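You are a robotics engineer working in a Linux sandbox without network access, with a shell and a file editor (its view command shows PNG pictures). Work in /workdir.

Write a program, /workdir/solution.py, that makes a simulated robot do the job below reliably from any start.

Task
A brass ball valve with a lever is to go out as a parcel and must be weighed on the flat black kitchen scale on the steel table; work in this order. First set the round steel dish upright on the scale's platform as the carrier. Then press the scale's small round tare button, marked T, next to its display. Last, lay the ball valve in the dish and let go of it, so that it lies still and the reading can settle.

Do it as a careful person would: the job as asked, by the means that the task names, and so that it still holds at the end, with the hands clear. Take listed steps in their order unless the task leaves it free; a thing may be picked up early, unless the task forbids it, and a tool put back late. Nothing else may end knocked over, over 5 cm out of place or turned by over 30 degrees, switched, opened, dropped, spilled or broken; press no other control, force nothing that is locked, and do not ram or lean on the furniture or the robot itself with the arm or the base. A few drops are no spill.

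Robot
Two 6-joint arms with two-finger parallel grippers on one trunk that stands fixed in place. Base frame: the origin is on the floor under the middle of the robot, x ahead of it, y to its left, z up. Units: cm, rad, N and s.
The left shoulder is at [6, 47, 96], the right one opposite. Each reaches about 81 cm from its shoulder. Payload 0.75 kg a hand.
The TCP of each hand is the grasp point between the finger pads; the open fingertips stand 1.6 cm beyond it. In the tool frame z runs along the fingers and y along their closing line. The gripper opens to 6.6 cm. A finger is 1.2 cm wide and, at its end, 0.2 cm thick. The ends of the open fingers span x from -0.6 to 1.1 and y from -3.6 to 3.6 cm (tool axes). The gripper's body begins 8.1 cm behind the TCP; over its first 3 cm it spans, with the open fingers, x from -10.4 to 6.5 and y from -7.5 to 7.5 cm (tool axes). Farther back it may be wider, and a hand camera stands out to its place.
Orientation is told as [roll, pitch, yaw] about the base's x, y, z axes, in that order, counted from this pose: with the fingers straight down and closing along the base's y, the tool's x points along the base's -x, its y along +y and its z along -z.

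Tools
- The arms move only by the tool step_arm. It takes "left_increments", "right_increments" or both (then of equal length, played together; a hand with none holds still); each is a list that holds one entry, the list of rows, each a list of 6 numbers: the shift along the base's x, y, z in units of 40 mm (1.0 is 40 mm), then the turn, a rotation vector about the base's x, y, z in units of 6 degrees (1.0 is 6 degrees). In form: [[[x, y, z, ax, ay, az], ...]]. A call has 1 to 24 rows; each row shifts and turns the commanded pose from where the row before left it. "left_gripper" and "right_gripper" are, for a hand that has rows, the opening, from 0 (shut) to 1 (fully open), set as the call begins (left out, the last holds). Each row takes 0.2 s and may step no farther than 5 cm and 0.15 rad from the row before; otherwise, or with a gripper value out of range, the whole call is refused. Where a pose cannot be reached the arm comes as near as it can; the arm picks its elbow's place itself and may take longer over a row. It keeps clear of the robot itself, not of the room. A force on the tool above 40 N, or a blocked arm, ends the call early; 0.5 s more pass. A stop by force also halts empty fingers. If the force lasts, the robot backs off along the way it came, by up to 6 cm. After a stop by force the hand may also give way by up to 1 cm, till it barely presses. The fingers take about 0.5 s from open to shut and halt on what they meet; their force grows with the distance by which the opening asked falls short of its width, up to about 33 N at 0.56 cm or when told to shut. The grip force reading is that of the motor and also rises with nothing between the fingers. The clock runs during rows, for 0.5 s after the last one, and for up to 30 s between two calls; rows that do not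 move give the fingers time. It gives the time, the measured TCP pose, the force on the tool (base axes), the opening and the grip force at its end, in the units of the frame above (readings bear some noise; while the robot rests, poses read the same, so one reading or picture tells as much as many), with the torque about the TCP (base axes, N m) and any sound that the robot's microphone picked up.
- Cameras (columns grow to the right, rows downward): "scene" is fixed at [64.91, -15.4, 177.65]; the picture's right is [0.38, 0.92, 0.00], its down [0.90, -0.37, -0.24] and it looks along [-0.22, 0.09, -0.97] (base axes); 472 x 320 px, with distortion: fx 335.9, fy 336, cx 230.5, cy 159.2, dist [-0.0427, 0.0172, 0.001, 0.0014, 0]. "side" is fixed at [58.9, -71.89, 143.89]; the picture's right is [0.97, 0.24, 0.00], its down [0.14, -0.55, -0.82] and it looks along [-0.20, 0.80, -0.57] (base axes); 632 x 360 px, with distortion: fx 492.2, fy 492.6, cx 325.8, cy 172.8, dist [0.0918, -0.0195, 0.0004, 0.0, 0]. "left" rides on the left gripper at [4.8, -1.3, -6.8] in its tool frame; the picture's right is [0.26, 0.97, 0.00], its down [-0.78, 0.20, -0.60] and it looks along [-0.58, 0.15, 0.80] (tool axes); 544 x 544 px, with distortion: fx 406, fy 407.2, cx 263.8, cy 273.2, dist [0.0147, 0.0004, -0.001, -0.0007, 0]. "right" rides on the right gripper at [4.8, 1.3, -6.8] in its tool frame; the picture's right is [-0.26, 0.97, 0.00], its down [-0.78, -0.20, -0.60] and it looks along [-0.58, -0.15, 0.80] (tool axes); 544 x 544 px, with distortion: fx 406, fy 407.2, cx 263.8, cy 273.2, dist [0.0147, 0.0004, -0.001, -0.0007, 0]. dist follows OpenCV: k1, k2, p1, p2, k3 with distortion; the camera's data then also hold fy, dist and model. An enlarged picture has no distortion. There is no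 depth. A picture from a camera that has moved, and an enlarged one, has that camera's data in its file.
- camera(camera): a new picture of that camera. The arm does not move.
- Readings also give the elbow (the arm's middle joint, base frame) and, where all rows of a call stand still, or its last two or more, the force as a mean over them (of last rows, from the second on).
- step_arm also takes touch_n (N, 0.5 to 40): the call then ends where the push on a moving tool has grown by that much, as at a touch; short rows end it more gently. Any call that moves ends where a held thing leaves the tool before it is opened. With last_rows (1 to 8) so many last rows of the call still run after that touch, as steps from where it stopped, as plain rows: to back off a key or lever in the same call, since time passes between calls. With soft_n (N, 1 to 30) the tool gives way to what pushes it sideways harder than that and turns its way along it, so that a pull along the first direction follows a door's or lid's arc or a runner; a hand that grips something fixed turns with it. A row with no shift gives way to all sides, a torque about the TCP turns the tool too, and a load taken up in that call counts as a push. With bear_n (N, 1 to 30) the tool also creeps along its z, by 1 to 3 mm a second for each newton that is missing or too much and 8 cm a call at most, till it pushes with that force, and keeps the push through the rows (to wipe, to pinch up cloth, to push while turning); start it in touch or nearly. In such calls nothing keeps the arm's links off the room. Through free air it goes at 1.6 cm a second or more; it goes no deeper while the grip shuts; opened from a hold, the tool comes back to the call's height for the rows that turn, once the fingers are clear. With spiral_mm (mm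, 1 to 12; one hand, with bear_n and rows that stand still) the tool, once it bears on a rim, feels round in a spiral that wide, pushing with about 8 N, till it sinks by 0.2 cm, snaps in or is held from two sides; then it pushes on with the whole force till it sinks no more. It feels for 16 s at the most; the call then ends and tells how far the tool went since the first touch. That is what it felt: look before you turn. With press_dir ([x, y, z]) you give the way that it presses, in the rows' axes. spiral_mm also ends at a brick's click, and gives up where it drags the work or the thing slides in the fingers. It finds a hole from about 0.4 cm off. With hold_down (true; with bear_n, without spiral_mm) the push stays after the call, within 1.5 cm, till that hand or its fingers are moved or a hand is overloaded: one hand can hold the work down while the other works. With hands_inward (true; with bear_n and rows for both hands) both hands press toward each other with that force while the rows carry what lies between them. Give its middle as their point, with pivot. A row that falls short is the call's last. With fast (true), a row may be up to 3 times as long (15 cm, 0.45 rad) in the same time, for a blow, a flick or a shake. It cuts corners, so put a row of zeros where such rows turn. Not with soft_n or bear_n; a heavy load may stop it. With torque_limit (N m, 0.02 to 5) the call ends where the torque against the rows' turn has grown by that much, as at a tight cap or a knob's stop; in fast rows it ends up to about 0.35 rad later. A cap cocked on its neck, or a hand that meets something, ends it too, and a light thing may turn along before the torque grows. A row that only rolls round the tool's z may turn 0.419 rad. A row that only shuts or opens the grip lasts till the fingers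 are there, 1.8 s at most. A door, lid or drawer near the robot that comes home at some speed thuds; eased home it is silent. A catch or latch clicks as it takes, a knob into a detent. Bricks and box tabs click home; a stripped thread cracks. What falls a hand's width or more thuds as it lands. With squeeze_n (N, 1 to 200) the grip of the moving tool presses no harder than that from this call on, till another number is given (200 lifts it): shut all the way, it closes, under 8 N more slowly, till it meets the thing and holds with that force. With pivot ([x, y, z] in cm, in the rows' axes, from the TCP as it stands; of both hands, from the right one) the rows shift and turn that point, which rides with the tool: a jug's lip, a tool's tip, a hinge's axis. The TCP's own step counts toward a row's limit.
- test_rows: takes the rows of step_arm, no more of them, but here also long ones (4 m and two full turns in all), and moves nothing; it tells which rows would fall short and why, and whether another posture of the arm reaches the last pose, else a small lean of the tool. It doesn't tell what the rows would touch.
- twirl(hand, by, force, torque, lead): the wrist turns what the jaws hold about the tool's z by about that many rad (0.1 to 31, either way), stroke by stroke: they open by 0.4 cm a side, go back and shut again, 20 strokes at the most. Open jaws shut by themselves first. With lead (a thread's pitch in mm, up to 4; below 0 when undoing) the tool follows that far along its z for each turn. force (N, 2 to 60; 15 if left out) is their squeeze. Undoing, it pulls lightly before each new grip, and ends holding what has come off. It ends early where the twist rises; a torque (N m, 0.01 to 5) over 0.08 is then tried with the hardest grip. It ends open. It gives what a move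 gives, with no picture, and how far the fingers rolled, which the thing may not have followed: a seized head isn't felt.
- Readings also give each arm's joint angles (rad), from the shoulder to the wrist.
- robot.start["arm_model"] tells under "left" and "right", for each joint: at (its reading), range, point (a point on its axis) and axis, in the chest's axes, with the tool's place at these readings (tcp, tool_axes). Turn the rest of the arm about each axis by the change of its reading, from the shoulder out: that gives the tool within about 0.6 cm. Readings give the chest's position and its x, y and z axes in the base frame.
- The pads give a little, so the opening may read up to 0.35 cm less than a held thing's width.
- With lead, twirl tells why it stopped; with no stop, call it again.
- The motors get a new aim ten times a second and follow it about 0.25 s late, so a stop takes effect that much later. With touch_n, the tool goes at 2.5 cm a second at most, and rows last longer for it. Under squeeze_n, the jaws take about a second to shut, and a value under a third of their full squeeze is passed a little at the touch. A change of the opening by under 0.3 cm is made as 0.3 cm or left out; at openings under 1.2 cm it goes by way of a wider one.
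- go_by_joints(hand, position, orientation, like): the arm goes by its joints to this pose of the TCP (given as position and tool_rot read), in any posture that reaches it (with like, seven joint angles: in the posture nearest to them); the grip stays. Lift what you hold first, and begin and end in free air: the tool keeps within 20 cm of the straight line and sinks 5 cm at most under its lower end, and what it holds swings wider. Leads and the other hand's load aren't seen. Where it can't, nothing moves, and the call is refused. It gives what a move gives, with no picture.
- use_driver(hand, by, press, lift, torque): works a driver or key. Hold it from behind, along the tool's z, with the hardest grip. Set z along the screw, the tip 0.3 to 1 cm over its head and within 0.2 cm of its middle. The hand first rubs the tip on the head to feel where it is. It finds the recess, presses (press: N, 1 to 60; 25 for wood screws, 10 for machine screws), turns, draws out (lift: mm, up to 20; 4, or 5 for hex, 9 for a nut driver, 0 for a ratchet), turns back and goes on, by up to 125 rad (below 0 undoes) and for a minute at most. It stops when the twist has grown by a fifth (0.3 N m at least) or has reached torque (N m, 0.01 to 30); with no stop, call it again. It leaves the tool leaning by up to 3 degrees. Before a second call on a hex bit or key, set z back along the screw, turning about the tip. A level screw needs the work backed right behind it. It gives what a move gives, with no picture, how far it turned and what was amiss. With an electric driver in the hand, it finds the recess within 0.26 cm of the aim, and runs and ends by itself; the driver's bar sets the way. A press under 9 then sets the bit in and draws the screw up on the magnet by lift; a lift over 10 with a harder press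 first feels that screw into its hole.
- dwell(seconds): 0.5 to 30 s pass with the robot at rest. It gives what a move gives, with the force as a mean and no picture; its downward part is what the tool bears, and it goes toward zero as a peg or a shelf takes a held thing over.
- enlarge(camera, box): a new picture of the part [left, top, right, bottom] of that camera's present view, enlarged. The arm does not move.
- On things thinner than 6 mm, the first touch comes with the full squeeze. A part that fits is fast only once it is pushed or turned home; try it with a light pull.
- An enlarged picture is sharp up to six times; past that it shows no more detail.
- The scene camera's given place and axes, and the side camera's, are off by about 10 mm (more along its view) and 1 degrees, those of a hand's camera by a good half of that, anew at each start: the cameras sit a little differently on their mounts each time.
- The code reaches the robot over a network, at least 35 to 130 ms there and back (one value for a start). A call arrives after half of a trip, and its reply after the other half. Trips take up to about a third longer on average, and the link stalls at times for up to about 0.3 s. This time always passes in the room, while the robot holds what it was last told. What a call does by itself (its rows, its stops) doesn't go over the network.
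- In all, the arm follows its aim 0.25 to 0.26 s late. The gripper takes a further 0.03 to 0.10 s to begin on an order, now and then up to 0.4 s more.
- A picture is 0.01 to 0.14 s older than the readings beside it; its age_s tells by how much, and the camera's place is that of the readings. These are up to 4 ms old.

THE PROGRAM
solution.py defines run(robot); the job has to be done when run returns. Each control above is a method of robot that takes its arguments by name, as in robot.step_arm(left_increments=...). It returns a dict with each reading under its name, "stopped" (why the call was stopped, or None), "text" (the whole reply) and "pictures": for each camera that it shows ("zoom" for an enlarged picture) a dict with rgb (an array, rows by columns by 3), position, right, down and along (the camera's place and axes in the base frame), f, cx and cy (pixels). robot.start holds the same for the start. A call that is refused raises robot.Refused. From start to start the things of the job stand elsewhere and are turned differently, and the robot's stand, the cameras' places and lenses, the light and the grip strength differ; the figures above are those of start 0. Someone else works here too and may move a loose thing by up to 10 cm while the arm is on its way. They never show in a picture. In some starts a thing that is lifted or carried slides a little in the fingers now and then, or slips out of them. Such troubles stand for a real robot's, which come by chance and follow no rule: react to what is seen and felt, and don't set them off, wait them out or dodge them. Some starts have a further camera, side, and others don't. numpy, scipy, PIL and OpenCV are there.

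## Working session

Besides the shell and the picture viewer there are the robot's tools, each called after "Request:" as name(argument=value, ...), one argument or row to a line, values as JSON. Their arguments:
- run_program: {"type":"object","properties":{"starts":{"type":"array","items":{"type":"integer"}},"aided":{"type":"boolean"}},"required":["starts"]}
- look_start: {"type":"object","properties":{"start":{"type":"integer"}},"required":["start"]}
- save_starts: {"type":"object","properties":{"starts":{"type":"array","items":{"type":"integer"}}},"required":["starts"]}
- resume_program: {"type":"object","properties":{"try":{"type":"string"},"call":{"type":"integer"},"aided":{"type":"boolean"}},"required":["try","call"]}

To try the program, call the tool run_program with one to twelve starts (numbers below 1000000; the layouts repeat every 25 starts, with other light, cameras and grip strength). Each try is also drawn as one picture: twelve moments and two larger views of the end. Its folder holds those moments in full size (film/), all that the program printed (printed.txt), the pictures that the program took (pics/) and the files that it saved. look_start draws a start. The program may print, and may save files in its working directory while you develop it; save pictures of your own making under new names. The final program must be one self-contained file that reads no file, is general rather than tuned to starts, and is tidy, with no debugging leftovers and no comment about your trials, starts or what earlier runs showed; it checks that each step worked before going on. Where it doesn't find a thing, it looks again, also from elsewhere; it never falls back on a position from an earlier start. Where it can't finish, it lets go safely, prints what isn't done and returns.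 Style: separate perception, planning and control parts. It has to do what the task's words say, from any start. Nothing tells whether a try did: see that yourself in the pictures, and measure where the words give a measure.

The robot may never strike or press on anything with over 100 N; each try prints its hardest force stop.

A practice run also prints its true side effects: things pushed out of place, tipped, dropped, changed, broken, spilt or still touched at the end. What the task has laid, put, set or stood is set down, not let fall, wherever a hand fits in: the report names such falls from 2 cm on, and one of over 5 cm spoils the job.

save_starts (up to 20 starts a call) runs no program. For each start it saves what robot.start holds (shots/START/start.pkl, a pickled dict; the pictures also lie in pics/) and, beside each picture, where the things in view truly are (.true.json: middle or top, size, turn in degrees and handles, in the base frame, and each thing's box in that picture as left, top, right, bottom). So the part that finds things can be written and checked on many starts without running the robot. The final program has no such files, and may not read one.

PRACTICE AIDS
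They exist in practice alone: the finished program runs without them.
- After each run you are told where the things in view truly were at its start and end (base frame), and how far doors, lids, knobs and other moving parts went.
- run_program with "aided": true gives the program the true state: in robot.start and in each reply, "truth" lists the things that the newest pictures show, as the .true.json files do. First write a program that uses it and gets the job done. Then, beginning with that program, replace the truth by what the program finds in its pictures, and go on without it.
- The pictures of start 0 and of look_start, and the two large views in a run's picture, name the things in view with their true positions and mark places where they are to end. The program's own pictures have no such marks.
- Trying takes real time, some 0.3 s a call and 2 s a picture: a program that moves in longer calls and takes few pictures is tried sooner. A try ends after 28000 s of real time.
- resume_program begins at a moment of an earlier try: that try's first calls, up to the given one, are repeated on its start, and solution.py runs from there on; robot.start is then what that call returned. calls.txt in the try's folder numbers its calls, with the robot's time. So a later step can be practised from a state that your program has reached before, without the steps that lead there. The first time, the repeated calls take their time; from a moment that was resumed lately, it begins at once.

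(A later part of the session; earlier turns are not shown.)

```bash
cd /workdir; cat build.py; cat src/a_common.py
```

```text
import glob,sys
src=''.join(open(f).read() for f in sorted(glob.glob('/workdir/src/*.py')))
if 'final' not in sys.argv: src+=open('/workdir/dev/tail.py').read().replace('_EXTRA_',''.join(open(f).read() for f in sys.argv[1:]))
open('/workdir/solution.py','w').write(src)
compile(src,'solution.py','exec')
print('built',len(src.splitlines()),'lines', 'final' if 'final' in sys.argv else 'dev', sys.argv[1:])
"""Weigh the ball valve: dish on the scale, tare, valve in the dish.

The parts are perception (models fitted to pictures), planning (grips, places and routes within
reach and clear of things), control (moves that allow for the soft joints) and the job itself.
Lengths are in cm, angles in rad, and poses are 4 x 4 matrices in the base frame.
"""
import contextlib
import copy
import functools
import itertools
from dataclasses import dataclass, replace

import cv2
import numpy as np
from scipy.spatial.transform import Rotation

DEG = np.pi / 180
HANDS = ("left", "right")

# Sizes of the things. The scale's x runs from its display to its far end, and its pose lies on
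# its top. The dish's pose lies under its floor. The valve's pose lies on its bore, x toward the
# lever's grip and z along the stem.
TABLE_HEIGHT = 85.0
SCALE_HALF = (11.0, 8.5)
SCALE_HEIGHT, SCALE_CORNER = 1.8, 2.0
PAN = (1.8, 0.0, 0.0)
DISPLAY = (-8.6, 0.0, 0.0)
DISPLAY_HALF = (1.2, 3.0)
BUTTON = (-8.6, -5.5, 0.3)
DISH_FOOT, DISH_RIM, DISH_HEIGHT = 4.1, 7.4, 4.1
DISH_FLOOR, DISH_FLOOR_HEIGHT = 6.3, 1.25
DISH_DEPTH = DISH_HEIGHT - DISH_FLOOR_HEIGHT
VALVE_HALF, VALVE_RADIUS, VALVE_FLAT, VALVE_BORE_HEIGHT = 4.25, 1.7, 1.32, 1.75
VALVE_DRAG_RADIUS = 2.1  # how far from its middle the table's friction acts on it
BOTTLE_HALF, BOTTLE_HEIGHT = (3.9, 2.5), 22.5
FULL_OPENING, NARROW_OPENING = 6.6, 5.0
STRAY = 17.0  # how far from its last place a thing is sought that has been moved or has fallen


class Setback(Exception):
    """A step did not work; the job looks again and tries anew."""


# ======================================================================================= Geometry

def shift(x, y, z):
    """Translations; the arguments broadcast."""
    offset = np.stack(np.broadcast_arrays(x, y, z), -1)
    pose = np.tile(np.eye(4), offset.shape[:-1] + (1, 1))
    pose[..., :3, 3] = offset
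    return pose


def turn(axis, angle):
    """Rotations about the axis "x", "y" or "z"."""
    i, j = {"x": (1, 2), "y": (2, 0), "z": (0, 1)}[axis]
    pose = np.tile(np.eye(4), np.shape(angle) + (1, 1))
    pose[..., i, i] = pose[..., j, j] = np.cos(angle)
    pose[..., j, i] = np.sin(angle)
    pose[..., i, j] = -np.sin(angle)
    return pose


def twisted(pose, rotvec, pivot=None):
    """The pose turned by a rotation vector about a pivot (its own origin if none is given)."""
    rotvec = np.asarray(rotvec, float)
    matrix = Rotation.from_rotvec(rotvec.reshape(-1, 3)).as_matrix()
    matrix = matrix.reshape(rotvec.shape[:-1] + (3, 3))
    axes = matrix @ pose[..., :3, :3]
    result = np.broadcast_to(pose, axes.shape[:-2] + (4, 4)).copy()
    result[..., :3, :3] = axes
    if pivot is not None:
        result[..., :3, 3] = pivot + matrix @ (origin(pose) - pivot)
    return result


def inverse(pose):
    result = np.array(pose)
    result[..., :3, :3] = np.swapaxes(pose[..., :3, :3], -1, -2)
    result[..., :3, 3] = -np.einsum("...ji,...j->...i", pose[..., :3, :3], origin(pose))
    return result


def apply(pose, points):
    """Points given in a pose's frame, expressed in the frame that the pose is given in."""
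    points = np.asarray(points, float)
    offset = origin(pose) if points.ndim == 1 else origin(pose)[..., None, :]
    return points @ np.swapaxes(pose[..., :3, :3], -1, -2) + offset


def origin(pose):
    return pose[..., :3, 3]


def heading(pose):
    return np.arctan2(pose[..., 1, 0], pose[..., 0, 0])


def rotation_between(first, second):
    """The rotation vectors that take the first axes to the second."""
    matrix = second[..., :3, :3] @ np.swapaxes(first[..., :3, :3], -1, -2)
    vectors = Rotation.from_matrix(matrix.reshape(-1, 3, 3)).as_rotvec()
    return vectors.reshape(matrix.shape[:-1])


def angle_between(first, second):
    return np.linalg.norm(rotation_between(first, second), axis=-1)


def blend(first, second, share):
    """Poses on the straight way from the first to the second."""
    share = np.asarray(share, float)[..., None]
    result = twisted(first, share * rotation_between(first, second))
    result[..., :3, 3] += share * (origin(second) - origin(first))
    return result


def distance(first, second):
    """The level distance between two poses."""
    return np.linalg.norm((origin(first) - origin(second))[..., :2], axis=-1)


def level_frame(pose):
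    return shift(*origin(pose)) @ turn("z", heading(pose))


def is_upright(pose):
    return pose[2, 2] > 0.8


def grid(*values):
    """Every combination of the values, one flat array for each."""
    return [axis.ravel() for axis in np.meshgrid(*values, indexing="ij")]


def leaning(direction, lean, roll=0.0):
    """Tool axes with the fingers down, leaning toward a direction and rolled about themselves."""
    return turn("z", direction) @ turn("y", -np.asarray(lean)) @ turn("z", roll) @ turn("y", np.pi)


def finger_corners(opening, depths):
    """Corners of both fingers' sections at these depths behind their tips (tool frame)."""
    side, depth, front, outer = grid((-1, 1), depths, (0, 1), (0, 1))
    x = np.where(front, 0.968 + 0.207 * depth, -0.023 - 0.346 * depth)
    y = opening / 2 + np.where(outer, 0.203 + 0.417 * depth, 0.093 * depth)
    return np.stack([x, side * y, 1.567 - depth], -1).reshape(2, len(depths), 2, 2, 3)
```

```bash
cd /workdir; cat dev/t_route.py; cat src/e_job.py
```

```text
import os; os.environ['OMP_NUM_THREADS']=os.environ['OPENBLAS_NUM_THREADS']='1'
src=open('/workdir/dev/t_plan.py').read().split("if __name__")[0]; exec(src)
from multiprocessing import Pool
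def case(k):
    rng=np.random.default_rng(k); s=k%25; d,T=load(s); w=true_world(T); A=arms(); out=[]
    if k>=25:
        name='dish' if k%2 else 'valve'
        for _ in range(200):
            a=rng.uniform(0,2*np.pi); r=rng.uniform(5,10)
            p=shift(r*np.cos(a),r*np.sin(a),0)@getattr(w,name)@turn('z',rng.uniform(-.4,.4))
            balls,rad=thing_balls(name); room=(replace(w.without(name),table=-np.inf).gap(apply(p,balls))-rad).min()
            if room>.5 and min(distance(p,shift(*x.shoulder)) for x in A.values())<77 and p[0,3]>36: break
        setattr(w,name,p); w.prove_top()
    for name in ('dish','valve'):
        for _ in range(6):
            t=plan_handling(A,w,name)
            if not t: out.append((name,'NOPLAN',0,0,0)); return k,out
            if isinstance(t,Spin):
                import io,contextlib
                with contextlib.redirect_stdout(io.StringIO()): w.valve=spun(w,t)
                continue
            g=t.grip; a=A[t.hand]; o=w.without(name); op=0.3 if name=='dish' else 2.6
            st=g.raised(w.frame(name)@g.lift); go=g.raised(t.place@g.hold,t.final)
            try:
                kn=np.stack([st,*plan_route(a,o,st,go,op,g)]); P=blend(kn[:-1,None],kn[1:,None],np.linspace(0,1,25)).reshape(-1,4,4)
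                th=P@inverse(g.hold); balls,rad=thing_balls(name)
                out.append((name,'ok',th[:,2,3].max()-85-1.75*(name=='valve'),a.strain(P).max(),(o.gap(apply(th,balls))-rad).min(),t.final,strain(a,o,go,op)))
            except Setback: out.append((name,'NOROUTE',0,0,0))
            setattr(w,name,w.carried_to(name,t.place))
            if t.final: break
    return k,out
if __name__=='__main__':
    R=[]
    with Pool(2) as P:
        for k,out in P.imap(case,range(int(sys.argv[1]),int(sys.argv[2]))):
            for o in out:
                if o[1]!='ok' or o[3]>9 or o[4]<1.2: print(k,k%25,o[0],o[1],np.array(o[2:],float))
                else: R.append(o)
    for n in ('dish','valve'):
        for f in (False,True):
            v=np.array([o[2:5] for o in R if o[0]==n and o[5]==f])
            print(n,'final' if f else 'relay',len(v),'height med/max',np.median(v[:,0]).round(1),v[:,0].max().round(1),'strain med/max',np.median(v[:,1]).round(1),v[:,1].max().round(1),'gap med/min',np.median(v[:,2]).round(1),v[:,2].min().round(1))


# ======================================================================================== The job

class Scout:
    """Keeps the world up to date by looking."""

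    def __init__(self, robot, body, world):
        self.eyes, self.body, self.arms, self.world = Eyes(robot), body, body.arms, world
        self.calibrated = False
        self.missed = {}

    def look(self, arm, target, reach, like=None):
        if arm.hand not in self.eyes.mounts:
            self.eyes.from_hand(arm)
        mount = self.eyes.mounts[arm.hand]
        self.body.travel(arm, plan_viewpoint(arm, self.world, mount, target, reach, like))
        arm.set_opening(FULL_OPENING)
        return self.eyes.from_hand(arm)

    def sight(self, name, view, by_hand, target=None):
        camera = (1.5 if self.calibrated else 3.5) * DEG * by_hand
        height = 0.1 if self.calibrated and not by_hand else 0.5
        return sight(self.world, name, view, spreads(camera=camera, height=height), target)

    def note(self, name, view, by_hand, target=None):
        """Look for a thing in a view and keep its place; tells whether it was found."""
        fit = self.sight(name, view, by_hand, target)
        if fit:
            setattr(self.world, name, fit.pose)
        return bool(fit)

    def note_bottle(self, views):
        pose = find_bottle(views, self.world.table)
        if pose is not None:
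            self.world.bottle = pose

    def survey(self):
        """With the hands at home, find all three things, by the fixed cameras if they can."""
        self.body.go_home()
        missing = ["scale", "dish", "valve"]
        for camera in self.eyes.fixed:
            if missing:
                view = self.eyes.from_room(camera)
                missing = [name for name in missing if not self.note(name, view, False)]
        for name in missing:
            self.search(name)
        if not self.calibrated:
            self.calibrate()

    def search(self, name):
        """Sweep the table with the hands' cameras for a thing, beginning at its last place."""
        last = getattr(self.world, name)
        places = [] if last is None else [origin(last)]
        places += [np.array((x, y, self.world.table)) for y in (0, -22, 22) for x in (46, 66)]
        for place in places:
            view = self.look(self.body.nearest_arm(shift(*place)), place, 36.0)
            found = self.note(name, view, True, place)
            self.body.go_home()
            if found:
                return
        raise Setback(f"the {name} is nowhere to be seen")

    def calibrate(self):
        """Learn from the scale how each hand's camera and the fixed ones truly stand."""
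        world, poses = self.world, {}
        self.note_bottle([self.eyes.from_hand(arm) for arm in self.arms.values()])
        for hand, arm in self.arms.items():
            for reach in (34.0, 44.0):
                view = past(self.look(arm, origin(world.scale), reach), "dish", world.dish)
                fit = find_scale(view, world.scale, spreads(4 * DEG, 1.6, 0.9, 0.6 * DEG))
                if fit:
                    break
            else:
                raise Setback(f"the {hand} camera doesn't find the scale")
            arm.skew = rotation_between(arm.measured(), twisted(arm.pose(), fit.camera_turn))
            poses[hand] = fit.pose
            self.body.go_home()
        world.scale = poses[self.body.nearest_arm(world.scale).hand]
        world.table = world.scale[2, 3] - SCALE_HEIGHT
        for camera in self.eyes.fixed:
            self.eyes.register(camera, world.scale)
        world.dish = None
        self.calibrated = True
        self.survey()
        hand_views = [self.eyes.from_hand(arm) for arm in self.arms.values()]
        self.note_bottle([*self.eyes.latest.values(), *hand_views])

    def inspect(self, arm, name):
        """Measure a thing, and a bottle that stands near it, with the hand that is to handle it."""
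        world = self.world
        if world.bottle is not None and distance(world.bottle, getattr(world, name)) < 20:
            self.note_bottle([self.look(arm, apply(world.bottle, (0, 0, 4.0)), 32.0)])
        for reach in {"dish": (27.0, 38.0), "valve": (21.0, 34.0)}[name]:
            if self.note(name, self.look(arm, origin(getattr(world, name)), reach), True):
                return
        raise Setback(f"the {name} is no longer where it was seen")

    def follow(self, name, arm, in_front=None):
        """Check that a thing near the hand is still in its place, and refine that; gives its shift.

        in_front is the name and pose of a thing that hides a part of it. Where the hand sees too
        little, the fixed cameras do the check. A thing that was missed at a place before, and has
        been found there again since, is taken to be there.
        """
        last, missed = getattr(self.world, name), False
        for camera in (arm.hand, *self.eyes.fixed):
            view = self.eyes.past_hand(camera, arm)
            view = past(view, *in_front) if in_front else view
            if can_follow(name, view, last):
                pose = follow(name, view, last)
                if pose is not None and camera == arm.hand:
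                    setattr(self.world, name, pose)
                    return shift(*(origin(pose) - origin(last))[:2], 0)
                missed = pose is None or distance(pose, last) > 1.3
                if not (missed and in_front):
                    break
        if missed and (name not in self.missed or distance(self.missed[name], last) > 2):
            self.missed[name] = last
            raise Setback(f"the {name} is not where it was seen")
        return np.eye(4)

    def display_is_zero(self):
        """Read the display, by a fixed camera if one can, else by a hand's; None if none can."""
        middle = apply(self.world.scale, DISPLAY)
        for camera in self.eyes.latest:
            view = self.eyes.close_up(camera, middle, 9.0)
            fit = view and self.sight("scale", view, False)
            answer = fit and read_display(view, fit.pose)
            if answer is not None:
                return answer
        view = self.look(self.arms[plan_press(self.arms, self.world)[0]], middle, 20.0)
        fit = self.sight("scale", view, True)
        self.body.go_home()
        if fit:
            view.pose = twisted(view.pose, fit.camera_turn, view.pivot)
        return fit and read_display(view, fit.pose)


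class Job:
    """The steps. Each round looks how things stand and does what is next, or does it again."""
    MOST_ROUNDS, MOST_SETBACKS = 36, 16

    def __init__(self, robot):
        self.robot, self.world = robot, World()
        self.body = Body(robot, self.world)
        self.arms = self.body.arms
        self.scout = Scout(robot, self.body, self.world)
        self.placed = self.tared = self.laid = False
        self.clicks = 0  # how often the button had clicked when the scale was tared
        self.lowered = set()  # the things that were set down at their goal, not let fall there
        self.load = None  # while a thing is held: the arm, the grip and where it may be set down

    def run(self):
        setbacks = 0
        for _ in range(self.MOST_ROUNDS):
            try:
                self.let_go()
                if self.step():
                    print("Done: the valve lies in the dish on the tared scale.")
                    return
            except (Setback, self.robot.Refused) as setback:
                print("Setback:", setback)
                setbacks += 1
                if setbacks == self.MOST_SETBACKS:
                    break
        with contextlib.suppress(Setback, self.robot.Refused):
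            self.let_go()
            self.body.go_home()
        steps = {"setting the dish on the scale": self.placed, "taring the scale": self.tared,
                 "laying the valve in the dish": self.laid}
        print("Not done:", ", ".join(step for step, done in steps.items() if not done))

    def step(self):
        """Look how things stand and do the next thing; tells whether all is done."""
        world = self.world
        self.scout.survey()
        world.prove_top()
        self.placed = "dish" in self.lowered and world.dish_is_placed(2.2 if self.tared else 1.6)
        self.tared &= self.placed and self.body.clicks() == self.clicks
        if not self.tared and world.valve_is_in_the_way():
            self.handle("valve", aside=True)
        elif not self.placed:
            self.handle("dish")
        elif not self.tared:
            self.tare()
        elif not ("valve" in self.lowered and world.valve_is_in_dish()):
            self.handle("valve")
        else:
            self.robot.dwell(seconds=2.0)
            self.tared = self.laid = not self.scout.display_is_zero()
        return self.laid

    def tare(self):
        world = self.world
        hand, tool = plan_press(self.arms, world)
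        arm = self.arms[hand]
        view = self.scout.look(arm, apply(world.scale, np.add(DISPLAY, BUTTON) / 2), 20.0, tool)
        if not self.scout.note("scale", view, True):
            raise Setback("the scale is no longer where it was seen")
        tool = plan_press({hand: arm}, world)[1]
        arm.set_opening(0.0)
        self.body.travel(arm, shift(0, 0, 4.0) @ tool)
        tool = self.scout.follow("scale", arm, ("dish", world.dish)) @ tool
        arm.move([shift(0, 0, 1.2) @ tool], 0.7, tolerance=0.3)
        earlier = self.body.clicks()
        arm.feel_down(shift(0, 0, -1.0) @ tool, 0.8)
        arm.move([shift(0, 0, 4.0) @ tool], 1.0)
        self.body.go_home()
        self.clicks, zero = self.body.clicks(), self.scout.display_is_zero()
        self.tared = self.clicks > earlier if zero is None else zero
        if not self.tared:
            raise Setback("the scale did not take the tare")

    def handle(self, name, aside=False):
        """Bring the dish or the valve a step nearer to its goal, or put it aside."""
        plan = plan_handling(self.arms, self.world, name, aside)
        arm = self.arms[plan.hand] if plan else self.body.nearest_arm(getattr(self.world, name))
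        self.scout.inspect(arm, name)
        plan = plan_handling(self.arms, self.world, name, aside, arm.hand)
        if not plan:
            raise Setback(f"no hand can take the {name} where it is")
        if plan.hand != arm.hand:
            self.body.go_home()
            arm = self.arms[plan.hand]
        if isinstance(plan, Spin):
            self.spin(arm, plan.path)
        else:
            self.take(arm, plan.grip)
            self.put(arm, plan.grip, plan.place, plan.final)

    def approach(self, arm, name, tool, opening):
        """Bring the hand to a pose given in a thing's level frame, watching the thing meanwhile."""
        arm.set_opening(opening)
        self.body.travel(arm, backed_off(self.world.frame(name) @ tool))
        for share, tolerance in ((0.45, np.inf), (0.0, 0.45)):
            self.scout.follow(name, arm)
            goal = self.world.frame(name) @ tool
            arm.move([blend(goal, backed_off(goal), share)], 0.8, tolerance)

    def spin(self, arm, path):
        self.approach(arm, "valve", path[0], 0.0)
        tools = self.world.frame("valve") @ path
        arm.move(tools[1:], 0.45)
        arm.move([shift(0, 0, 0.5) @ tools[-1] @ shift(0, 0, -2.0), backed_off(tools[-1])], 1.0)

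    def take(self, arm, grip):
        self.approach(arm, grip.name, grip.take, grip.opening)
        tool = self.world.frame(grip.name) @ grip.lift
        self.load = arm, grip, tool
        self.lowered.discard(grip.name)
        arm.set_opening(0.0)
        width = arm.width()
        if not grip.width[0] < width < grip.width[1]:
            raise Setback(f"the fingers did not shut on the {grip.name} as they should")
        arm.loaded = True
        arm.move([grip.raised(tool)], 0.7, tolerance=0.7)
        if not arm.holds_something() or abs(arm.width() - width) > 0.35:
            raise Setback(f"the {grip.name} slipped as it was lifted")

    def put(self, arm, grip, place, final):
        name, world = grip.name, self.world
        self.body.travel(arm, grip.raised(place @ grip.hold, final), grip, tolerance=0.7)
        if not arm.holds_something():
            raise Setback(f"the {name} slipped out of the fingers")
        if final:
            held = name, world.carried_to(name, arm.pose() @ inverse(grip.hold))
            place = self.scout.follow("scale" if name == "dish" else "dish", arm, held) @ place
        self.load = arm, grip, place @ grip.hold
        self.let_go()
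        if final:
            self.lowered.add(name)

    def let_go(self):
        """Set down what a hand holds, and bring hands that are among the things up out of them."""
        if self.load:
            arm, grip, tool = self.load
            opening = grip.release if arm.loaded else grip.opening
            if arm.loaded:
                if arm.holds_something():
                    self.set_down(arm, grip, tool)
                self.world.leave_under(grip.name, arm.pose() @ inverse(grip.hold))
            arm.ease()
            arm.set_opening(opening)
            self.load = None
            arm.move([backed_off(arm.pose())], 1.0)
        for arm in self.arms.values():
            if arm.pose()[2, 3] < self.world.table + 4.5:
                arm.move([backed_off(arm.pose())], 1.0)

    def set_down(self, arm, grip, tool):
        """Lower a held thing till it rests: at the given pose if it can, else where it is."""
        if distance(arm.pose(), tool) > 2.0:
            try:
                self.body.travel(arm, grip.raised(tool), grip)
            except Setback:
                tool = shift(0, 0, tool[2, 3] - arm.pose()[2, 3]) @ arm.pose()
        arm.feel_down(shift(0, 0, -1.5) @ tool, 0.6)


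def run(robot):
    Job(robot).run()
```

```bash
cd /workdir; cat src/c_planning.py
```

```text
# ======================================================================================= Planning
# Every pose of a hand gets a strain: well under 1 when it is easy, and rising steeply toward the
# end of the arm's reach, the joints' limits and anything that the hand could touch.

STRAIN_LIMIT = 14.0


@dataclass
class World:
    """Where things are believed to be."""
    table: float = TABLE_HEIGHT
    scale: np.ndarray = None
    dish: np.ndarray = None
    valve: np.ndarray = None
    bottle: np.ndarray = None
    proven_top: tuple = ()  # the least and greatest x and y that are known to be table

    def without(self, name):
        return replace(self, **{name: None})

    def beside_scale(self, pose):
        """How far a place lies outside the scale's edge, and in which direction."""
        if self.scale is None:
            return np.inf, 0.0
        inner = np.subtract(SCALE_HALF, SCALE_CORNER)
        local = apply(inverse(self.scale), origin(pose))[:2]
        x, y = local - local.clip(-inner, inner)
        return np.hypot(x, y) - SCALE_CORNER, heading(self.scale) + np.arctan2(y, x)

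    def frame(self, name):
        return level_frame(getattr(self, name))

    def carried_to(self, name, frame):
        """A carried thing's pose with its level frame here; the valve hangs as it lay."""
        return frame if name == "dish" else frame @ inverse(self.frame(name)) @ self.valve

    def leave_under(self, name, frame):
        """Take a carried thing to have come to rest straight below this frame."""
        if name == "dish":
            self.dish = self.dish_rests(frame)[0]
        else:
            self.valve = self.carried_to(name, level_frame(frame))
            self.valve[2, 3] = self.valve_height(frame)

    def prove_top(self):
        """Take the box round the three things, wherever they have rested, to be table."""
        corners = np.concatenate([apply(self.scale, slab(((-11.0, 8.5), (11.0, 8.5)), 0, 0)),
                                  circle(origin(self.dish), DISH_RIM, 4),
                                  circle(origin(self.valve), VALVE_HALF, 4)])[:, :2]
        corners = np.array([*corners, *self.proven_top])
        self.proven_top = corners.min(0), corners.max(0)

    def dish_is_placed(self, tolerance):
        return bool(distance(self.dish, self.scale @ shift(*PAN)) < tolerance)

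    def valve_is_in_dish(self):
        return self.valve is not None and distance(self.valve, self.dish) < 4.0

    def valve_is_in_the_way(self):
        """Whether the valve lies in the dish, on the scale or against it."""
        balls, radius = thing_balls("valve")
        over = abs(apply(inverse(self.scale) @ self.valve, balls)[:, :2]) - radius < SCALE_HALF
        return self.valve_is_in_dish() or over.all(1).any()

    def dish_rests(self, pose):
        """How the dish may rest about here: on the table, on the scale or leaning on its edge."""
        beside, outward = self.beside_scale(pose)
        lean = np.arctan2(SCALE_HEIGHT, DISH_FOOT + np.clip(beside, 0.7, DISH_FOOT))
        aslant = shift(0, 0, DISH_FOOT * np.sin(lean)) @ turn("z", outward) @ turn("y", lean)
        rests = ((beside > 1.5, np.eye(4)), (beside < 2.5, shift(0, 0, SCALE_HEIGHT)),
                 (-1.8 < beside < 6.5, aslant))
        return [shift(*origin(pose)[:2], self.table) @ rest for likely, rest in rests if likely]

    def valve_height(self, pose):
        """The height of the valve's bore when it rests at this place."""
        if self.dish is not None and distance(pose, self.dish) < DISH_FLOOR:
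            return self.dish[2, 3] + DISH_FLOOR_HEIGHT + VALVE_BORE_HEIGHT
        return self.table + SCALE_HEIGHT * (self.beside_scale(pose)[0] < 0) + VALVE_BORE_HEIGHT

    def gap(self, points):
        return np.minimum(self.gap_to_supports(points), self.gap_to_things(points))

    def gap_to_supports(self, points):
        gap = points[..., 2] - self.table
        if self.scale is not None:
            local = apply(inverse(self.scale), points)
            beside = np.linalg.norm(np.maximum(abs(local[..., :2]) - SCALE_HALF, 0), axis=-1)
            gap = np.minimum(gap, np.where(beside > 0, np.hypot(beside, local[..., 2].clip(0)),
                                           local[..., 2]))
        return gap

    def gap_to_things(self, points):
        gap = np.full(points.shape[:-1], np.inf)
        if self.dish is not None:
            local = apply(inverse(self.dish), points)
            section = np.stack([np.linalg.norm(local[..., :2], axis=-1), local[..., 2]], -1)
            gap = np.minimum(gap, gap_to_bar(section, (6.1, 0.3), (7.2, DISH_HEIGHT), 0.2))
        if self.valve is not None:
            gap = np.minimum(gap, gap_to_valve(apply(inverse(self.valve), points)))
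        if self.bottle is not None:
            local = apply(inverse(self.bottle), points)
            local[..., 2] -= local[..., 2].clip(0, BOTTLE_HEIGHT - 1)
            half = BOTTLE_HALF[0] - BOTTLE_HALF[1]
            gap = np.minimum(gap, gap_to_bar(local, (-half, 0, 0), (half, 0, 0), BOTTLE_HALF[1]))
        return gap


def gap_to_bar(points, first, second, radius):
    points, axis = points - first, np.subtract(second, first)
    share = (points @ axis / (axis @ axis)).clip(0, 1)
    return np.linalg.norm(points - share[..., None] * axis, axis=-1) - radius


def gap_to_lever(points):
    return gap_to_bar(points, (0, 0, 2.8), (3.7, 0, 3.1), 0.8)


def gap_to_valve(points):
    return np.minimum(gap_to_bar(points, (-3.1, 0, 0), (3.1, 0, 0), 1.6), gap_to_lever(points))


def body_balls(opening):
    """Centres and radii of balls round the fingers' roots, the rail, the camera and the wrist."""
    balls = [(0, side * (opening / 2 + 0.7), -6.0, 1.8) for side in (-1, 1)]
    balls += [(x, y, -9.2, 1.2) for x in (-1.5, 1.5) for y in (-6.4, -3.6, 3.6, 6.4)]
    balls += [(5.2, y, -7.5, 1.2) for y in (-1.4, 0.0, 1.4)]
    balls += [(0, 0, -10.5, 3.3), (-7.8, 0, -11.0, 3.2), (0, 0, -15.5, 3.5), (0, 0, -21.0, 4.5)]
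    return np.array(balls)[:, :3], np.array(balls)[:, 3]


def hand_balls(opening):
    """The hand as balls in the tool frame: centres, radii, and how near the table each may come."""
    fingers = finger_corners(opening, (0.0, 1.5, 3.0, 5.0))
    allowance = np.broadcast_to(np.array([1.5, 0.9, 0.3, 0.0])[:, None, None], fingers.shape[:-1])
    centres, radii = body_balls(opening)
    return (np.concatenate([fingers.reshape(-1, 3), centres]),
            np.r_[np.zeros(allowance.size), radii], np.r_[allowance.ravel(), 0 * radii])


def thing_balls(name):
    """The dish or the valve as centres and radii of balls in its own frame."""
    if name == "dish":
        rims = [circle((0, 0, DISH_HEIGHT - 0.3), DISH_RIM - 0.3, 16), circle((0, 0, 0.3), 5.9, 16)]
        return np.concatenate(rims), 0.3
    return np.array([(-3.0, 0, 0), (0, 0, 0), (3.0, 0, 0), (3.0, 0, 2.0)]), VALVE_RADIUS


class Linkage:
    """An arm's geometry. The joints: waist, shoulder, elbow, forearm roll, wrist bend and roll."""
    UPPER_ARM, FOREARM, HAND = 30.585, 30.005, 19.97

    def __init__(self, shoulder):
        self.shoulder = np.asarray(shoulder, float)
        self.skew = np.zeros(3)  # the turn from the tool's axes as they read to the true ones

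    def as_read(self, tool):
        return twisted(tool, -self.skew)

    def stretch(self, reading):
        return np.linalg.norm(apply(reading, (0, 0, -self.HAND)) - self.shoulder, axis=-1)

    def bearing(self, pose):
        offset = origin(pose) - self.shoulder
        return np.arctan2(offset[..., 1], offset[..., 0])

    def joints(self, reading):
        a, b = self.UPPER_ARM, self.FOREARM
        x, y, z = np.moveaxis(apply(reading, (0, 0, -self.HAND)) - self.shoulder, -1, 0)
        span = self.stretch(reading).clip(5.0, a + b - 0.01)
        waist = np.arctan2(y, x)
        slope = np.arctan2(z, np.hypot(x, y))
        shoulder = slope + np.arccos((a * a + span ** 2 - b * b) / (2 * a * span))
        elbow = np.arccos((span ** 2 - a * a - b * b) / (2 * a * b))
        wrist = turn("y", shoulder - elbow) @ turn("z", -waist) @ reading @ turn("y", -np.pi / 2)
        return np.stack([waist, shoulder, elbow, np.arctan2(wrist[..., 1, 0], -wrist[..., 2, 0]),
                         np.arccos(wrist[..., 0, 0].clip(-1, 1)),
                         np.arctan2(wrist[..., 0, 1], wrist[..., 0, 2])], -1)

    def reading(self, joints):
        waist, shoulder, elbow, forearm, bend, roll = np.moveaxis(joints, -1, 0)
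        return (shift(*self.shoulder) @ turn("z", waist) @ turn("y", -shoulder)
                @ shift(self.UPPER_ARM, 0, 0) @ turn("y", elbow) @ shift(self.FOREARM, 0, 0)
                @ turn("x", forearm) @ turn("y", bend) @ turn("x", roll) @ shift(self.HAND, 0, 0)
                @ turn("y", np.pi / 2))

    def strain(self, tool):
        reading = self.as_read(tool)
        stretch = self.stretch(reading)
        _, _, _, forearm, bend, roll = np.moveaxis(self.joints(reading), -1, 0)
        return (barrier(stretch - 56.2, 0.7) + barrier(30 - stretch, 2.0)
                + barrier(0.36 - bend, 0.06) + barrier(bend - 1.98, 0.06)
                + barrier(abs(forearm) - 1.6, 0.15) + barrier(abs(roll) - 2.5, 0.14))


def barrier(excess, width):
    return np.exp(np.minimum(excess / width, 12.0))


def strain(arm, world, tools, opening, margin=0.0, load=None):
    """The strain of tool poses; margin is extra room to keep, load the Grip on a carried thing."""
    flat = tools.reshape(-1, 4, 4)
    total = arm.strain(flat)
    centres, radii, allowance = hand_balls(opening)
    reachable = np.flatnonzero(total < 20 * STRAIN_LIMIT)
    for part in (reachable[first:first + 4000] for first in range(0, len(reachable), 4000)):
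        points = apply(flat[part], centres).reshape(-1, 3)
        gap = np.minimum(world.gap_to_supports(points).reshape(-1, len(radii)) + allowance,
                         world.gap_to_things(points).reshape(-1, len(radii))) - radii
        total[part] += barrier(1.2 + margin - gap.min(1), 0.5)
        if load is not None:
            balls, radius = thing_balls(load.name)
            points = apply(flat[part] @ inverse(load.hold), balls).reshape(-1, 3)
            gap = world.gap(points).reshape(-1, len(balls)) - radius
            total[part] += barrier(load.room - gap.min(1), 0.25)
    return total.reshape(tools.shape[:-2])


@dataclass
class Grip:
    """A way to hold a thing; the tool's poses are given in the thing's level frame."""
    name: str
    take: np.ndarray  # as the fingers shut
    lift: np.ndarray  # as the thing leaves its support
    hold: np.ndarray  # when the thing, sagging a little or lined up by the pads, hangs level
    opening: float  # on the way in
    width: tuple  # the least and most that the shut fingers may read
    room: float  # to be kept round the carried thing, which may slide down or droop
    doubt: float  # how much less it is liked than the best of grips

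    def raised(self, tool, final=False):
        """The tool's pose as it carries the thing above this one; the valve has a rim to clear."""
        extra = DISH_DEPTH - 0.3 if final and self.name == "valve" else 0.4
        return shift(0, 0, self.room + extra) @ tool

    @property
    def release(self):
        """The opening on the way out, when the thing lies midway between the fingers."""
        return min(self.opening, NARROW_OPENING)


def dish_grips(dish):
    """Grips on the dish's wall; some slant along it to gain reach, and let it hang lower."""
    as_it_rests, grips = inverse(level_frame(dish)) @ dish, []
    for angle, roll, slant in zip(*grid(np.arange(0, 360, 15), (-90, 90), (0, -28, 28))):
        slanted = slant != 0
        take, hold = (turn("z", angle * DEG) @ shift(-7.0, 0, height)
                      @ leaning(0, lean * DEG, roll * DEG)
                      @ turn("y", slant * DEG) @ shift(-0.35, 0, 0)
                      for height, lean in ((3.35, 15), (3.35 + 0.5 * slanted, 19)))
        grips.append(Grip("dish", as_it_rests @ take, as_it_rests @ hold, hold, 4.2, (0.08, 0.9),
                          2.8, 3.0 * slanted))
    return grips


def valve_grips(valve, plain=False):
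    """Grips across the valve's body or a nut that keep off its lever.

    Unless plain, some are narrow, some take just the end of a nut to gain reach, and some are
    askew: their pads line the valve up as they shut. On its side, the valve offers only the nut
    away from the lever, and droops in the fingers.
    """
    upright, styles = is_upright(valve), [(FULL_OPENING, 0)]
    places = [(-2.95, 0.0), (0.0, 1.5), (2.95, 1.5)] if upright else [(-2.65, 0.0)]
    if not plain:
        places += [(-3.85, 3.0), (3.85, 3.0)] if upright else [(-3.85, 3.0)]
        styles += [(NARROW_OPENING, 0)]
        styles += [(FULL_OPENING, askew) for askew in (-30, -20, -10, 10, 20, 30)]
    into_valve, grips = inverse(valve) @ level_frame(valve), []
    for (place, doubt), (opening, askew) in itertools.product(places, styles):
        at_end = abs(place) > 3.0
        if abs(askew) > 20 and (at_end or not place):
            continue
        width = 2 * (VALVE_FLAT if place else VALVE_RADIUS)
        fingers = finger_corners(width + 0.2, np.arange(6.0)).reshape(-1, 3)
        centres, radii = body_balls(width)
        ways = [np.pi * (place > 0)] if at_end else [0, np.pi]
        for way, lean in zip(*grid(ways, np.arange(49 * at_end, 58, 7) * DEG)):
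            take, hold = (shift(place, 0, 0) @ leaning(way + angle, lean) @ shift(-0.25, 0, -0.6)
                          for angle in (askew * DEG, 0.0))
            tools = into_valve @ np.stack([take, hold])
            if (gap_to_lever(apply(tools, fingers)).min() > 0.3
                    and (gap_to_valve(apply(tools, centres)) - radii).min() > 1.6):
                extra = lean ** 2 + 0.5 * (FULL_OPENING - opening) + (askew / 13) ** 2
                grips.append(Grip("valve", take, take, hold, opening, (2.1, 3.8),
                                  2.1 if upright else 4.6, doubt + extra))
    return grips


def grips_for(name, pose, plain=False):
    return dish_grips(pose) if name == "dish" else valve_grips(pose, plain)


def backed_off(tool):
    """The pose from which the open fingers go in, and to which they come out."""
    return shift(0, 0, 1.8) @ tool @ shift(0, 0, -5.0)


def handling_strain(arm, world, grip, places, taking=False, final=False):
    """The strain of taking a thing at these places, or of setting it down there."""
    tools = places @ (grip.take if taking else grip.hold)
    poses = np.stack([tools, grip.raised(tools, final), backed_off(tools)])
    return strain(arm, world, poses, grip.opening if taking else grip.release).max(0)


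def final_places(world, name):
    """Where the thing may end, and how much less each place is liked than the very middle."""
    yaws = np.arange(0, 360, 10) * DEG
    if name == "dish":
        return shift(*apply(world.scale, PAN)) @ turn("z", yaws), 0 * yaws
    yaw, along, across = grid(yaws, (-0.9, 0.0, 0.9), (-1.2, 0.0, 1.2))
    middle = shift(*origin(world.dish)[:2], world.valve_height(world.dish))
    return middle @ turn("z", yaw) @ shift(along, across, 0), 1.5 * along ** 2 + 0.5 * across ** 2


def spare_places(arms, world, name):
    """Free places on the table where one hand can leave a thing for the other, with their doubt."""
    low, high = world.proven_top
    x, y = grid(*(np.arange(first + 4.0, last - 4.0, 2.0) for first, last in zip(low, high)))
    places = shift(x, y, world.table + VALVE_BORE_HEIGHT * (name == "valve"))
    places = (places[:, None] @ turn("z", np.arange(0, 360, 15) * DEG)).reshape(-1, 4, 4)
    balls, radius = thing_balls(name)
    points, others = apply(places, balls), replace(world.without(name), table=-np.inf)
    room = others.gap(points).min(1) - radius
    overhang = np.maximum(low - points[..., :2], points[..., :2] - high).max((1, 2)) + radius
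    doubt = barrier(2.0 - room, 0.8) + barrier(overhang - 2.0, 1.2)
    if name == "valve":  # it rolls if it falls, so it is best kept well inside the table's edge
        doubt += 0.15 * (overhang + 8.0).clip(0)
    farness = np.max([distance(places, shift(*arm.shoulder)) for arm in arms.values()], 0)
    chosen = [index for index in np.argsort(farness + 3 * doubt) if room[index] > 1.2][:1000]
    return places[chosen], doubt[chosen]


@dataclass
class Transfer:
    hand: str
    grip: Grip
    place: np.ndarray
    final: bool
    cost: float


class TransferPlanner:
    """Chooses hand, grip and place that bring a thing to its goal, or where another hand can.

    With aside, the thing is only put out of the way.
    """
    RELAY_COST = 5.0

    def __init__(self, arms, world, name, aside=False):
        self.arms, self.world, self.name, self.aside = arms, world.without(name), name, aside
        self.pose = getattr(world, name)
        self.as_set_down = world.carried_to(name, np.eye(4))
        self.finals, self.final_doubt = final_places(world, name)
        self.spares, self.spare_doubt = spare_places(arms, world, name)

    def costs(self, hand, grip, places, taking=False, final=False):
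        cost = handling_strain(self.arms[hand], self.world, grip, places, taking, final)
        return np.where(cost < STRAIN_LIMIT, cost, np.inf)

    def swing(self, hand, grip, places):
        """The cost of carrying to these places, by the way and by the roll of the wrist."""
        arm = self.arms[hand]
        first, last = (arm.joints(arm.as_read(tools))[..., 5]
                       for tools in (level_frame(self.pose) @ grip.lift, places @ grip.hold))
        roll = abs(last - first)
        return np.where(roll < 3.2, 0.2 * roll + 0.02 * distance(self.pose, places), np.inf)

    def finish(self, hand, grip, onward=False):
        cost = self.costs(hand, grip, self.finals, final=True) + self.final_doubt
        cost += 0.0 if onward else self.swing(hand, grip, self.finals)
        return Transfer(hand, grip, self.finals[cost.argmin()], True, cost.min())

    def onward(self):
        """For each spare place, the least cost of going on from there to the goal."""
        onward = np.full(len(self.spares), 2 * STRAIN_LIMIT if self.aside else np.inf)
        grips = grips_for(self.name, self.as_set_down, plain=True)
        for hand, grip in itertools.product(self.arms, grips):
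            rest = grip.doubt + self.finish(hand, grip, onward=True).cost
            better = onward > rest
            onward[better] = np.minimum(
                onward[better], rest + self.costs(hand, grip, self.spares[better], taking=True))
        return onward

    def relay(self, hand, grip):
        rest = self.onward + self.spare_doubt + self.swing(hand, grip, self.spares)
        useful = np.argsort(rest)[:max(1, np.isfinite(rest).sum())]
        cost = self.RELAY_COST + rest[useful] + self.costs(hand, grip, self.spares[useful])
        return Transfer(hand, grip, self.spares[useful[cost.argmin()]], False, cost.min())

    def plan(self, favourite=None):
        """The best transfer from where the thing is, or None; its cost is that of the taking."""
        takes = [(grip.doubt + float(self.costs(hand, grip, level_frame(self.pose), taking=True)),
                  hand, grip) for hand in self.arms for grip in grips_for(self.name, self.pose)]
        takes.sort(key=lambda take: take[0])
        ways = [] if self.aside else [(self.finish, 0.0)]
        ways += [(self.relay, self.RELAY_COST)] if len(self.spares) else []
        best, least = None, np.inf
        for (way, floor), (cost, hand, grip) in itertools.product(ways, takes):
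            bonus = 1.5 * (hand == favourite)
            if cost + floor - bonus < least:
                transfer = way(hand, grip)
                if cost + transfer.cost - bonus < least:
                    best, least = replace(transfer, cost=cost), cost + transfer.cost - bonus
        return best


FINGERTIP = shift(-0.47, 0, -1.567)  # the tool's pose, seen from the tip of the shut fingers


@dataclass
class Spin:
    """A push of the shut fingers that swings the valve round on its foot."""
    hand: str
    path: np.ndarray  # tool poses in the valve's level frame; the first is clear of the valve
    cost: float  # of the push and of taking the valve afterward


def valve_pushes():
    """Contacts on the valve's nuts and ends (x inward), and the poses that pushes lead it through.

    The valve turns about a point beyond its middle, the farther out the less leverage a push has.
    """
    contacts = [shift(x, side * VALVE_FLAT, -0.2) @ turn("z", -side * np.pi / 2)
                for x in (-3.3, 3.3) for side in (-1, 1)]
    contacts += [turn("z", end) @ shift(-VALVE_HALF, 0, -0.2) for end in (0, np.pi)]
    pushes = []
    for contact, slant in itertools.product(contacts, (-35 * DEG, 0.0, 35 * DEG)):
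        force = (contact @ turn("z", slant))[:3, 0]
        leverage = np.cross(origin(contact), force)[2]
        if abs(leverage) > 2.0:
            centre = shift(*np.cross((0, 0, VALVE_DRAG_RADIUS ** 2 / leverage), force))
            for arc in np.sign(leverage) * np.arange(25, 90, 15) * DEG:
                swing = turn("z", np.linspace(0, arc, 6))
                pushes.append((contact, centre @ swing @ inverse(centre)))
    return map(np.array, zip(*pushes))


def taking_outlook(arms, world, places):
    """The cost of taking the valve at these places, rising gently where it is out of reach."""
    others = world.without("valve")
    cost = np.min([grip.doubt + handling_strain(arm, others, grip, places, taking=True)
                   for arm in arms.values() for grip in valve_grips(world.valve)], 0)
    return np.minimum(cost, 8.0) + 4.0 * np.log(np.maximum(cost / 8.0, 1.0))


def plan_spin(arms, world):
    """The push that best turns the valve to where a hand can take it, or None."""
    frame, others = level_frame(world.valve), world.without("valve")
    contacts, motions = valve_pushes()
    outlook = taking_outlook(arms, world, frame @ motions[:, -2:]).mean(1)
    outlook += 0.5 * abs(heading(motions[:, -1]))

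    push, way, lean = grid(range(len(contacts)), np.arange(-30, 31, 10) * DEG,
                           np.r_[25:50:8, 52:59:2] * DEG)
    frames = frame @ motions[push][:, [0, *range(6)]]
    tips = frames @ contacts[push, None] @ shift(np.r_[-2.2, [-0.3] * 6], 0, 0)
    into_valve = inverse(frames @ inverse(frame) @ world.valve)
    fingers = finger_corners(0.0, np.arange(6.0)).reshape(-1, 3)
    spins = []
    for hand, arm in arms.items():
        direction = arm.bearing(frame) + way
        axes = leaning(direction, lean)[:, None]
        tools = shift(*np.moveaxis(origin(tips), -1, 0)) @ axes @ FINGERTIP
        entry = np.stack([tools[:, 0], backed_off(tools[:, 0])], 1)
        cost = np.c_[strain(arm, world, entry, 0.0), strain(arm, others, tools, 0.0)].max(1)
        facing = np.cos(heading(tips) - direction[:, None]).min(1)
        lever = gap_to_lever(apply(into_valve @ tools, fingers)).min((1, 2))
        cost[(cost > STRAIN_LIMIT) | (facing < 0.25) | (lever < 0.4)] = np.inf
        cost = 0.5 * cost + outlook[push] + way ** 2
        spins.append(Spin(hand, inverse(frame) @ tools[cost.argmin()], cost.min()))
    best = min(spins, key=lambda spin: spin.cost)
    return best if np.isfinite(best.cost) else None


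def plan_handling(arms, world, name, aside=False, favourite=None):
    """The Transfer to make next, a Spin where the valve lies too awkwardly for one, or None."""
    transfer = TransferPlanner(arms, world, name, aside).plan(favourite)
    if name == "valve" and (not transfer or transfer.cost > 6.0):
        spin = plan_spin(arms, world)
        if spin and (not transfer or spin.cost + 1.0 < min(transfer.cost, 9.0)):
            return spin
    return transfer


def plan_press(arms, world):
    """The hand and the tool's pose with the shut fingers' tip on the tare button."""
    options = []
    for hand, arm in arms.items():
        button = world.scale @ shift(*BUTTON)
        way, lean = grid(np.arange(-60, 61, 15) * DEG, np.arange(0, 41, 5) * DEG)
        tools = shift(*origin(button)) @ leaning(arm.bearing(button) + way, lean) @ FINGERTIP
        cost = strain(arm, world, np.stack([tools, shift(0, 0, 4.0) @ tools]), 0.0).max(0)
        cost += 0.3 * way ** 2 + 4 * lean ** 2
        options.append((cost.min(), hand, tools[cost.argmin()]))
    cost, hand, tool = min(options, key=lambda option: option[0])
    if cost > STRAIN_LIMIT:
        raise Setback("no hand reaches the tare button")
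    return hand, tool


def plan_viewpoint(arm, world, mount, target, reach, like=None):
    """A tool pose from which the camera sees a point from about reach cm, above the fingertips."""
    way, lean, factor = grid(np.arange(-90, 91, 15) * DEG, np.arange(-20, 46, 5) * DEG,
                             (1, 1.2, 1.5, 1.9))
    place = shift(*target)
    in_tool = apply(mount, np.outer(reach * factor, (-0.03, -0.19, 0.98)))
    tools = place @ leaning(arm.bearing(place) + way, lean) @ shift(*-in_tool.T)
    cost = strain(arm, world, tools, FULL_OPENING, margin=2.5) + 2 * (factor - 1) + 1.5 * lean ** 2
    sight = np.linspace(origin(tools @ mount), target, 14, axis=1)
    cost += barrier(2.0 - World(bottle=world.bottle).gap_to_things(sight[:, :-4]).min(1), 1.0)
    cost += 0.4 * (abs(way) if like is None else angle_between(like, tools))
    if cost.min() > STRAIN_LIMIT:
        raise Setback("no place to look from")
    return tools[cost.argmin()]


def plan_route(arm, world, start, goal, opening, load=None):
    """Tool poses to pass on the way to a goal. A carried thing stays level and low."""
    random = np.random.default_rng(0)
    steps = np.linspace(0, 1, 13)[1:]
    margin = 0.0 if load else 1.0
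    ends = strain(arm, world, np.stack([start, goal]), opening, margin, load)
    for stops, count in ((1, 300), (2, 1500)):
        boldness = np.linspace(0, 1, count)[:, None, None]
        vias = blend(start, goal, np.sort(random.uniform(0.1, 0.9, (count, stops))))
        vias[..., :3, 3] += boldness * random.normal((0, 0, 2), (10, 10, 4), (count, stops, 3))
        tilt = 0.0 if load else 0.3
        twists = boldness * random.normal(0, (tilt, tilt, 0.9 * stops), (count, stops, 3))
        knots = np.array([(start, *between, goal) for between in twisted(vias, twists)])
        paths = blend(knots[:, :-1, None], knots[:, 1:, None], steps).reshape(count, -1, 4, 4)
        strains = strain(arm, world, paths, opening, margin, load)
        legs = (np.linalg.norm(np.diff(origin(knots), axis=1), axis=-1)
                + 10 * angle_between(knots[:, :-1], knots[:, 1:]))
        rise = paths[..., 2, 3] - min(start[2, 3], goal[2, 3])
        effort = strains + (0.5 * rise if load else 0.0)
        cost = ((1 + effort.reshape(count, stops + 1, -1).mean(-1)) * legs).sum(1)
        cost[strains.max(1) > max(STRAIN_LIMIT / 2, 1.3 * ends.max())] = np.inf
        if np.isfinite(cost.min()):
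            return list(knots[cost.argmin(), 1:])
    raise Setback("no free way for the hand")
```

```bash
cd /workdir; python build.py final; cp solution.py dev/final_run028.py; cp -r src src_run028; cat src/d_control.py; python -m pyflakes solution.py 2>&1 | head
```

```text
built 1765 lines final ['final']


# ======================================================================================== Control

class Arm(Linkage):
    """Moves one hand. Each joint is aimed past its goal by what it gives to weight and friction."""
    SLACK = np.array([0.002, 0.0, 0.007, 0.002, 0.004, 0.002])
    SAG, LOAD_SAG, SHOULDER_SLACK = 5.9e-4, 2.0e-4, 4.2e-4  # for each cm that the wrist is out

    def __init__(self, robot, hand):
        side = 1 if hand == "left" else -1
        super().__init__(np.add(robot.start["chest position"], (6.0, 47.0 * side, 0.0)))
        self.robot, self.hand = robot, hand
        self.home = shift(29.0, 33.0 * side, 110.0) @ leaning(0.0, 0.0)
        self.state = robot.start
        self.opening = FULL_OPENING
        self.loaded = False
        self.stalls = self.clicks = 0
        self.rebase()

    def measured(self):
        pose = shift(*self.state[f"{self.hand}_position"])
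        pose[:3, :3] = Rotation.from_euler("xyz", self.state[f"{self.hand}_tool_rot"]).as_matrix()
        return pose @ turn("y", np.pi)

    def pose(self):
        return twisted(self.measured(), self.skew)

    def width(self):
        return self.state[f"{self.hand}_gripper_width"]

    def holds_something(self):
        return self.opening == 0.0 and self.width() > 0.1

    def overshot(self, joints):
        """The pose to aim at so that the joints come to rest at these angles."""
        out = self.UPPER_ARM * np.cos(joints[1]) + self.FOREARM * np.cos(joints[1] - joints[2])
        give = self.SLACK * self.way
        give[1] = out * (self.SAG + self.LOAD_SAG * self.loaded + self.SHOULDER_SLACK * self.way[1])
        return self.reading(joints + give)

    def rebase(self):
        """Take the commanded pose to lie where the tool is, as it does after a stop."""
        self.aim, self.way = self.measured(), np.zeros(6)
        neutral = self.overshot(self.joints(self.aim))
        self.offset = origin(self.aim) - origin(neutral)
        self.tilt = inverse(shift(*self.offset) @ neutral) @ self.aim

    def aims_for(self, tools, since):
        """The commands that make the tool pass these poses, coming from the pose since."""
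        last, aims = self.joints(self.as_read(since)), []
        for joints in self.joints(self.as_read(tools)):
            moving = abs(joints - last) > 0.0015
            self.way = np.where(moving, np.sign(joints - last), self.way)
            last = np.where(moving, joints, last)
            aims.append(shift(*self.offset) @ self.overshot(joints) @ self.tilt)
        return aims

    def send(self, aims, **options):
        """Command the tool through these poses, a row for each; tells whether it got through.

        With the arm stretched, the joints' friction alone may read as an overload and stall it.
        A few such stalls leave the caller to go on; any other stop is a setback.
        """
        rows = []
        for aim in aims:
            step, twist = origin(aim) - origin(self.aim), rotation_between(self.aim, aim)
            count = 1 + int(max(np.linalg.norm(step) / 4.5, np.linalg.norm(twist) / 0.14))
            rows += [(np.r_[step / 4.0, twist / (6 * DEG)] / count).tolist()] * count
            self.aim = aim
        for first in range(0, len(rows), 24):
            options[f"{self.hand}_increments"] = [rows[first:first + 24]]
            self.state = self.robot.step_arm(**options)
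            self.clicks += "click" in str(self.state.get("heard"))
            stop = self.state["stopped"]
            if stop or "out of reach" in self.state["text"]:
                self.rebase()
                self.stalls += 1
                if stop and "force" in stop and self.stretch(self.aim) > 53 and self.stalls <= 6:
                    return False
                self.stalls = 0
                raise Setback(f"the {self.hand} arm was held up: {stop or 'out of reach'}")
        self.stalls = 0
        return True

    def glide(self, knots, pace):
        """Command a smooth way through the poses, at about pace cm a row."""
        ends = np.stack([self.pose(), *knots])
        shifts = np.linalg.norm(np.diff(origin(ends), axis=0), axis=1)
        turns = angle_between(ends[:-1], ends[1:])
        legs = np.maximum(shifts / pace, turns / min(0.1, 0.06 * pace)) + 1e-6
        marks = np.r_[0, np.cumsum(legs)]
        even = np.linspace(0, 1, int(1.25 * marks[-1]) + 2)[1:]
        along = marks[-1] * (even - 0.4 * np.sin(2 * np.pi * even) / (2 * np.pi))
        leg = np.searchsorted(marks, along).clip(1, len(legs)) - 1
        tools = blend(ends[leg], ends[leg + 1], (along - marks[leg]) / legs[leg])
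        while not self.send(self.aims_for(np.concatenate([tools, tools[-1:]]), self.pose())):
            tools = tools[np.linalg.norm(origin(tools) - origin(self.pose()), axis=1).argmin():]

    def move(self, knots, pace, tolerance=np.inf):
        """Go through the poses and learn from the miss; try twice more to get within tolerance."""
        goal = knots[-1]
        for attempt in range(3):
            self.glide([goal] if attempt else knots, pace)
            miss = origin(goal) - origin(self.pose())
            if np.linalg.norm(miss) > (1.6 if attempt == 2 else 3.5):
                raise Setback(f"the {self.hand} hand did not get to its goal")
            self.offset += 0.7 * miss
            askew = inverse(shift(*miss) @ self.pose()) @ goal
            self.tilt = self.tilt @ blend(np.eye(4), askew, 0.7)
            if np.linalg.norm(miss) < tolerance:
                return

    def feel_down(self, lowest, press):
        """Sink toward a pose, till the tool meets something and stays press cm behind its aim."""
        last = self.pose()
        for above in np.arange(last[2, 3] - lowest[2, 3] - 0.4, -press - 0.4, -0.4):
            goal = shift(0, 0, above) @ lowest
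            self.send(self.aims_for(blend(last, goal, (0.5, 1.0)), last))
            last, miss = goal, origin(goal) - origin(self.pose())
            if -miss[2] > press:
                return
            if -miss[2] < 0.3:
                self.offset[:2] += 0.4 * miss[:2]

    def ease(self):
        """Stop pressing and bearing, without moving."""
        self.way, self.loaded = np.zeros(6), False
        self.send(self.aims_for(self.pose()[None], self.pose()))

    def set_opening(self, opening):
        if opening != self.opening or (opening and abs(self.width() - opening) > 0.5):
            self.opening = opening
            while not self.send([self.aim] * 4, **{f"{self.hand}_gripper": opening / FULL_OPENING}):
                continue


class Body:
    """Both arms, moved along planned routes through the world as it is believed to be."""

    def __init__(self, robot, world):
        self.arms = {hand: Arm(robot, hand) for hand in HANDS}
        self.world = world

    def clicks(self):
        return sum(arm.clicks for arm in self.arms.values())

    def nearest_arm(self, pose):
        return min(self.arms.values(), key=lambda arm: distance(pose, shift(*arm.shoulder)))

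    def travel(self, arm, goal, load=None, tolerance=np.inf):
        if load:
            others = self.world.without(load.name)
            route = plan_route(arm, others, arm.pose(), goal, arm.width(), load)
        else:
            route = plan_route(arm, self.world, arm.pose(), goal, arm.opening)
        arm.move(route, 1.6 if load else 3.0, tolerance)

    def go_home(self):
        for arm in self.arms.values():
            if np.linalg.norm(origin(arm.pose()) - origin(arm.home)) > 3:
                self.travel(arm, arm.home)
            arm.set_opening(FULL_OPENING)
python3.13: No module named pyflakes
```

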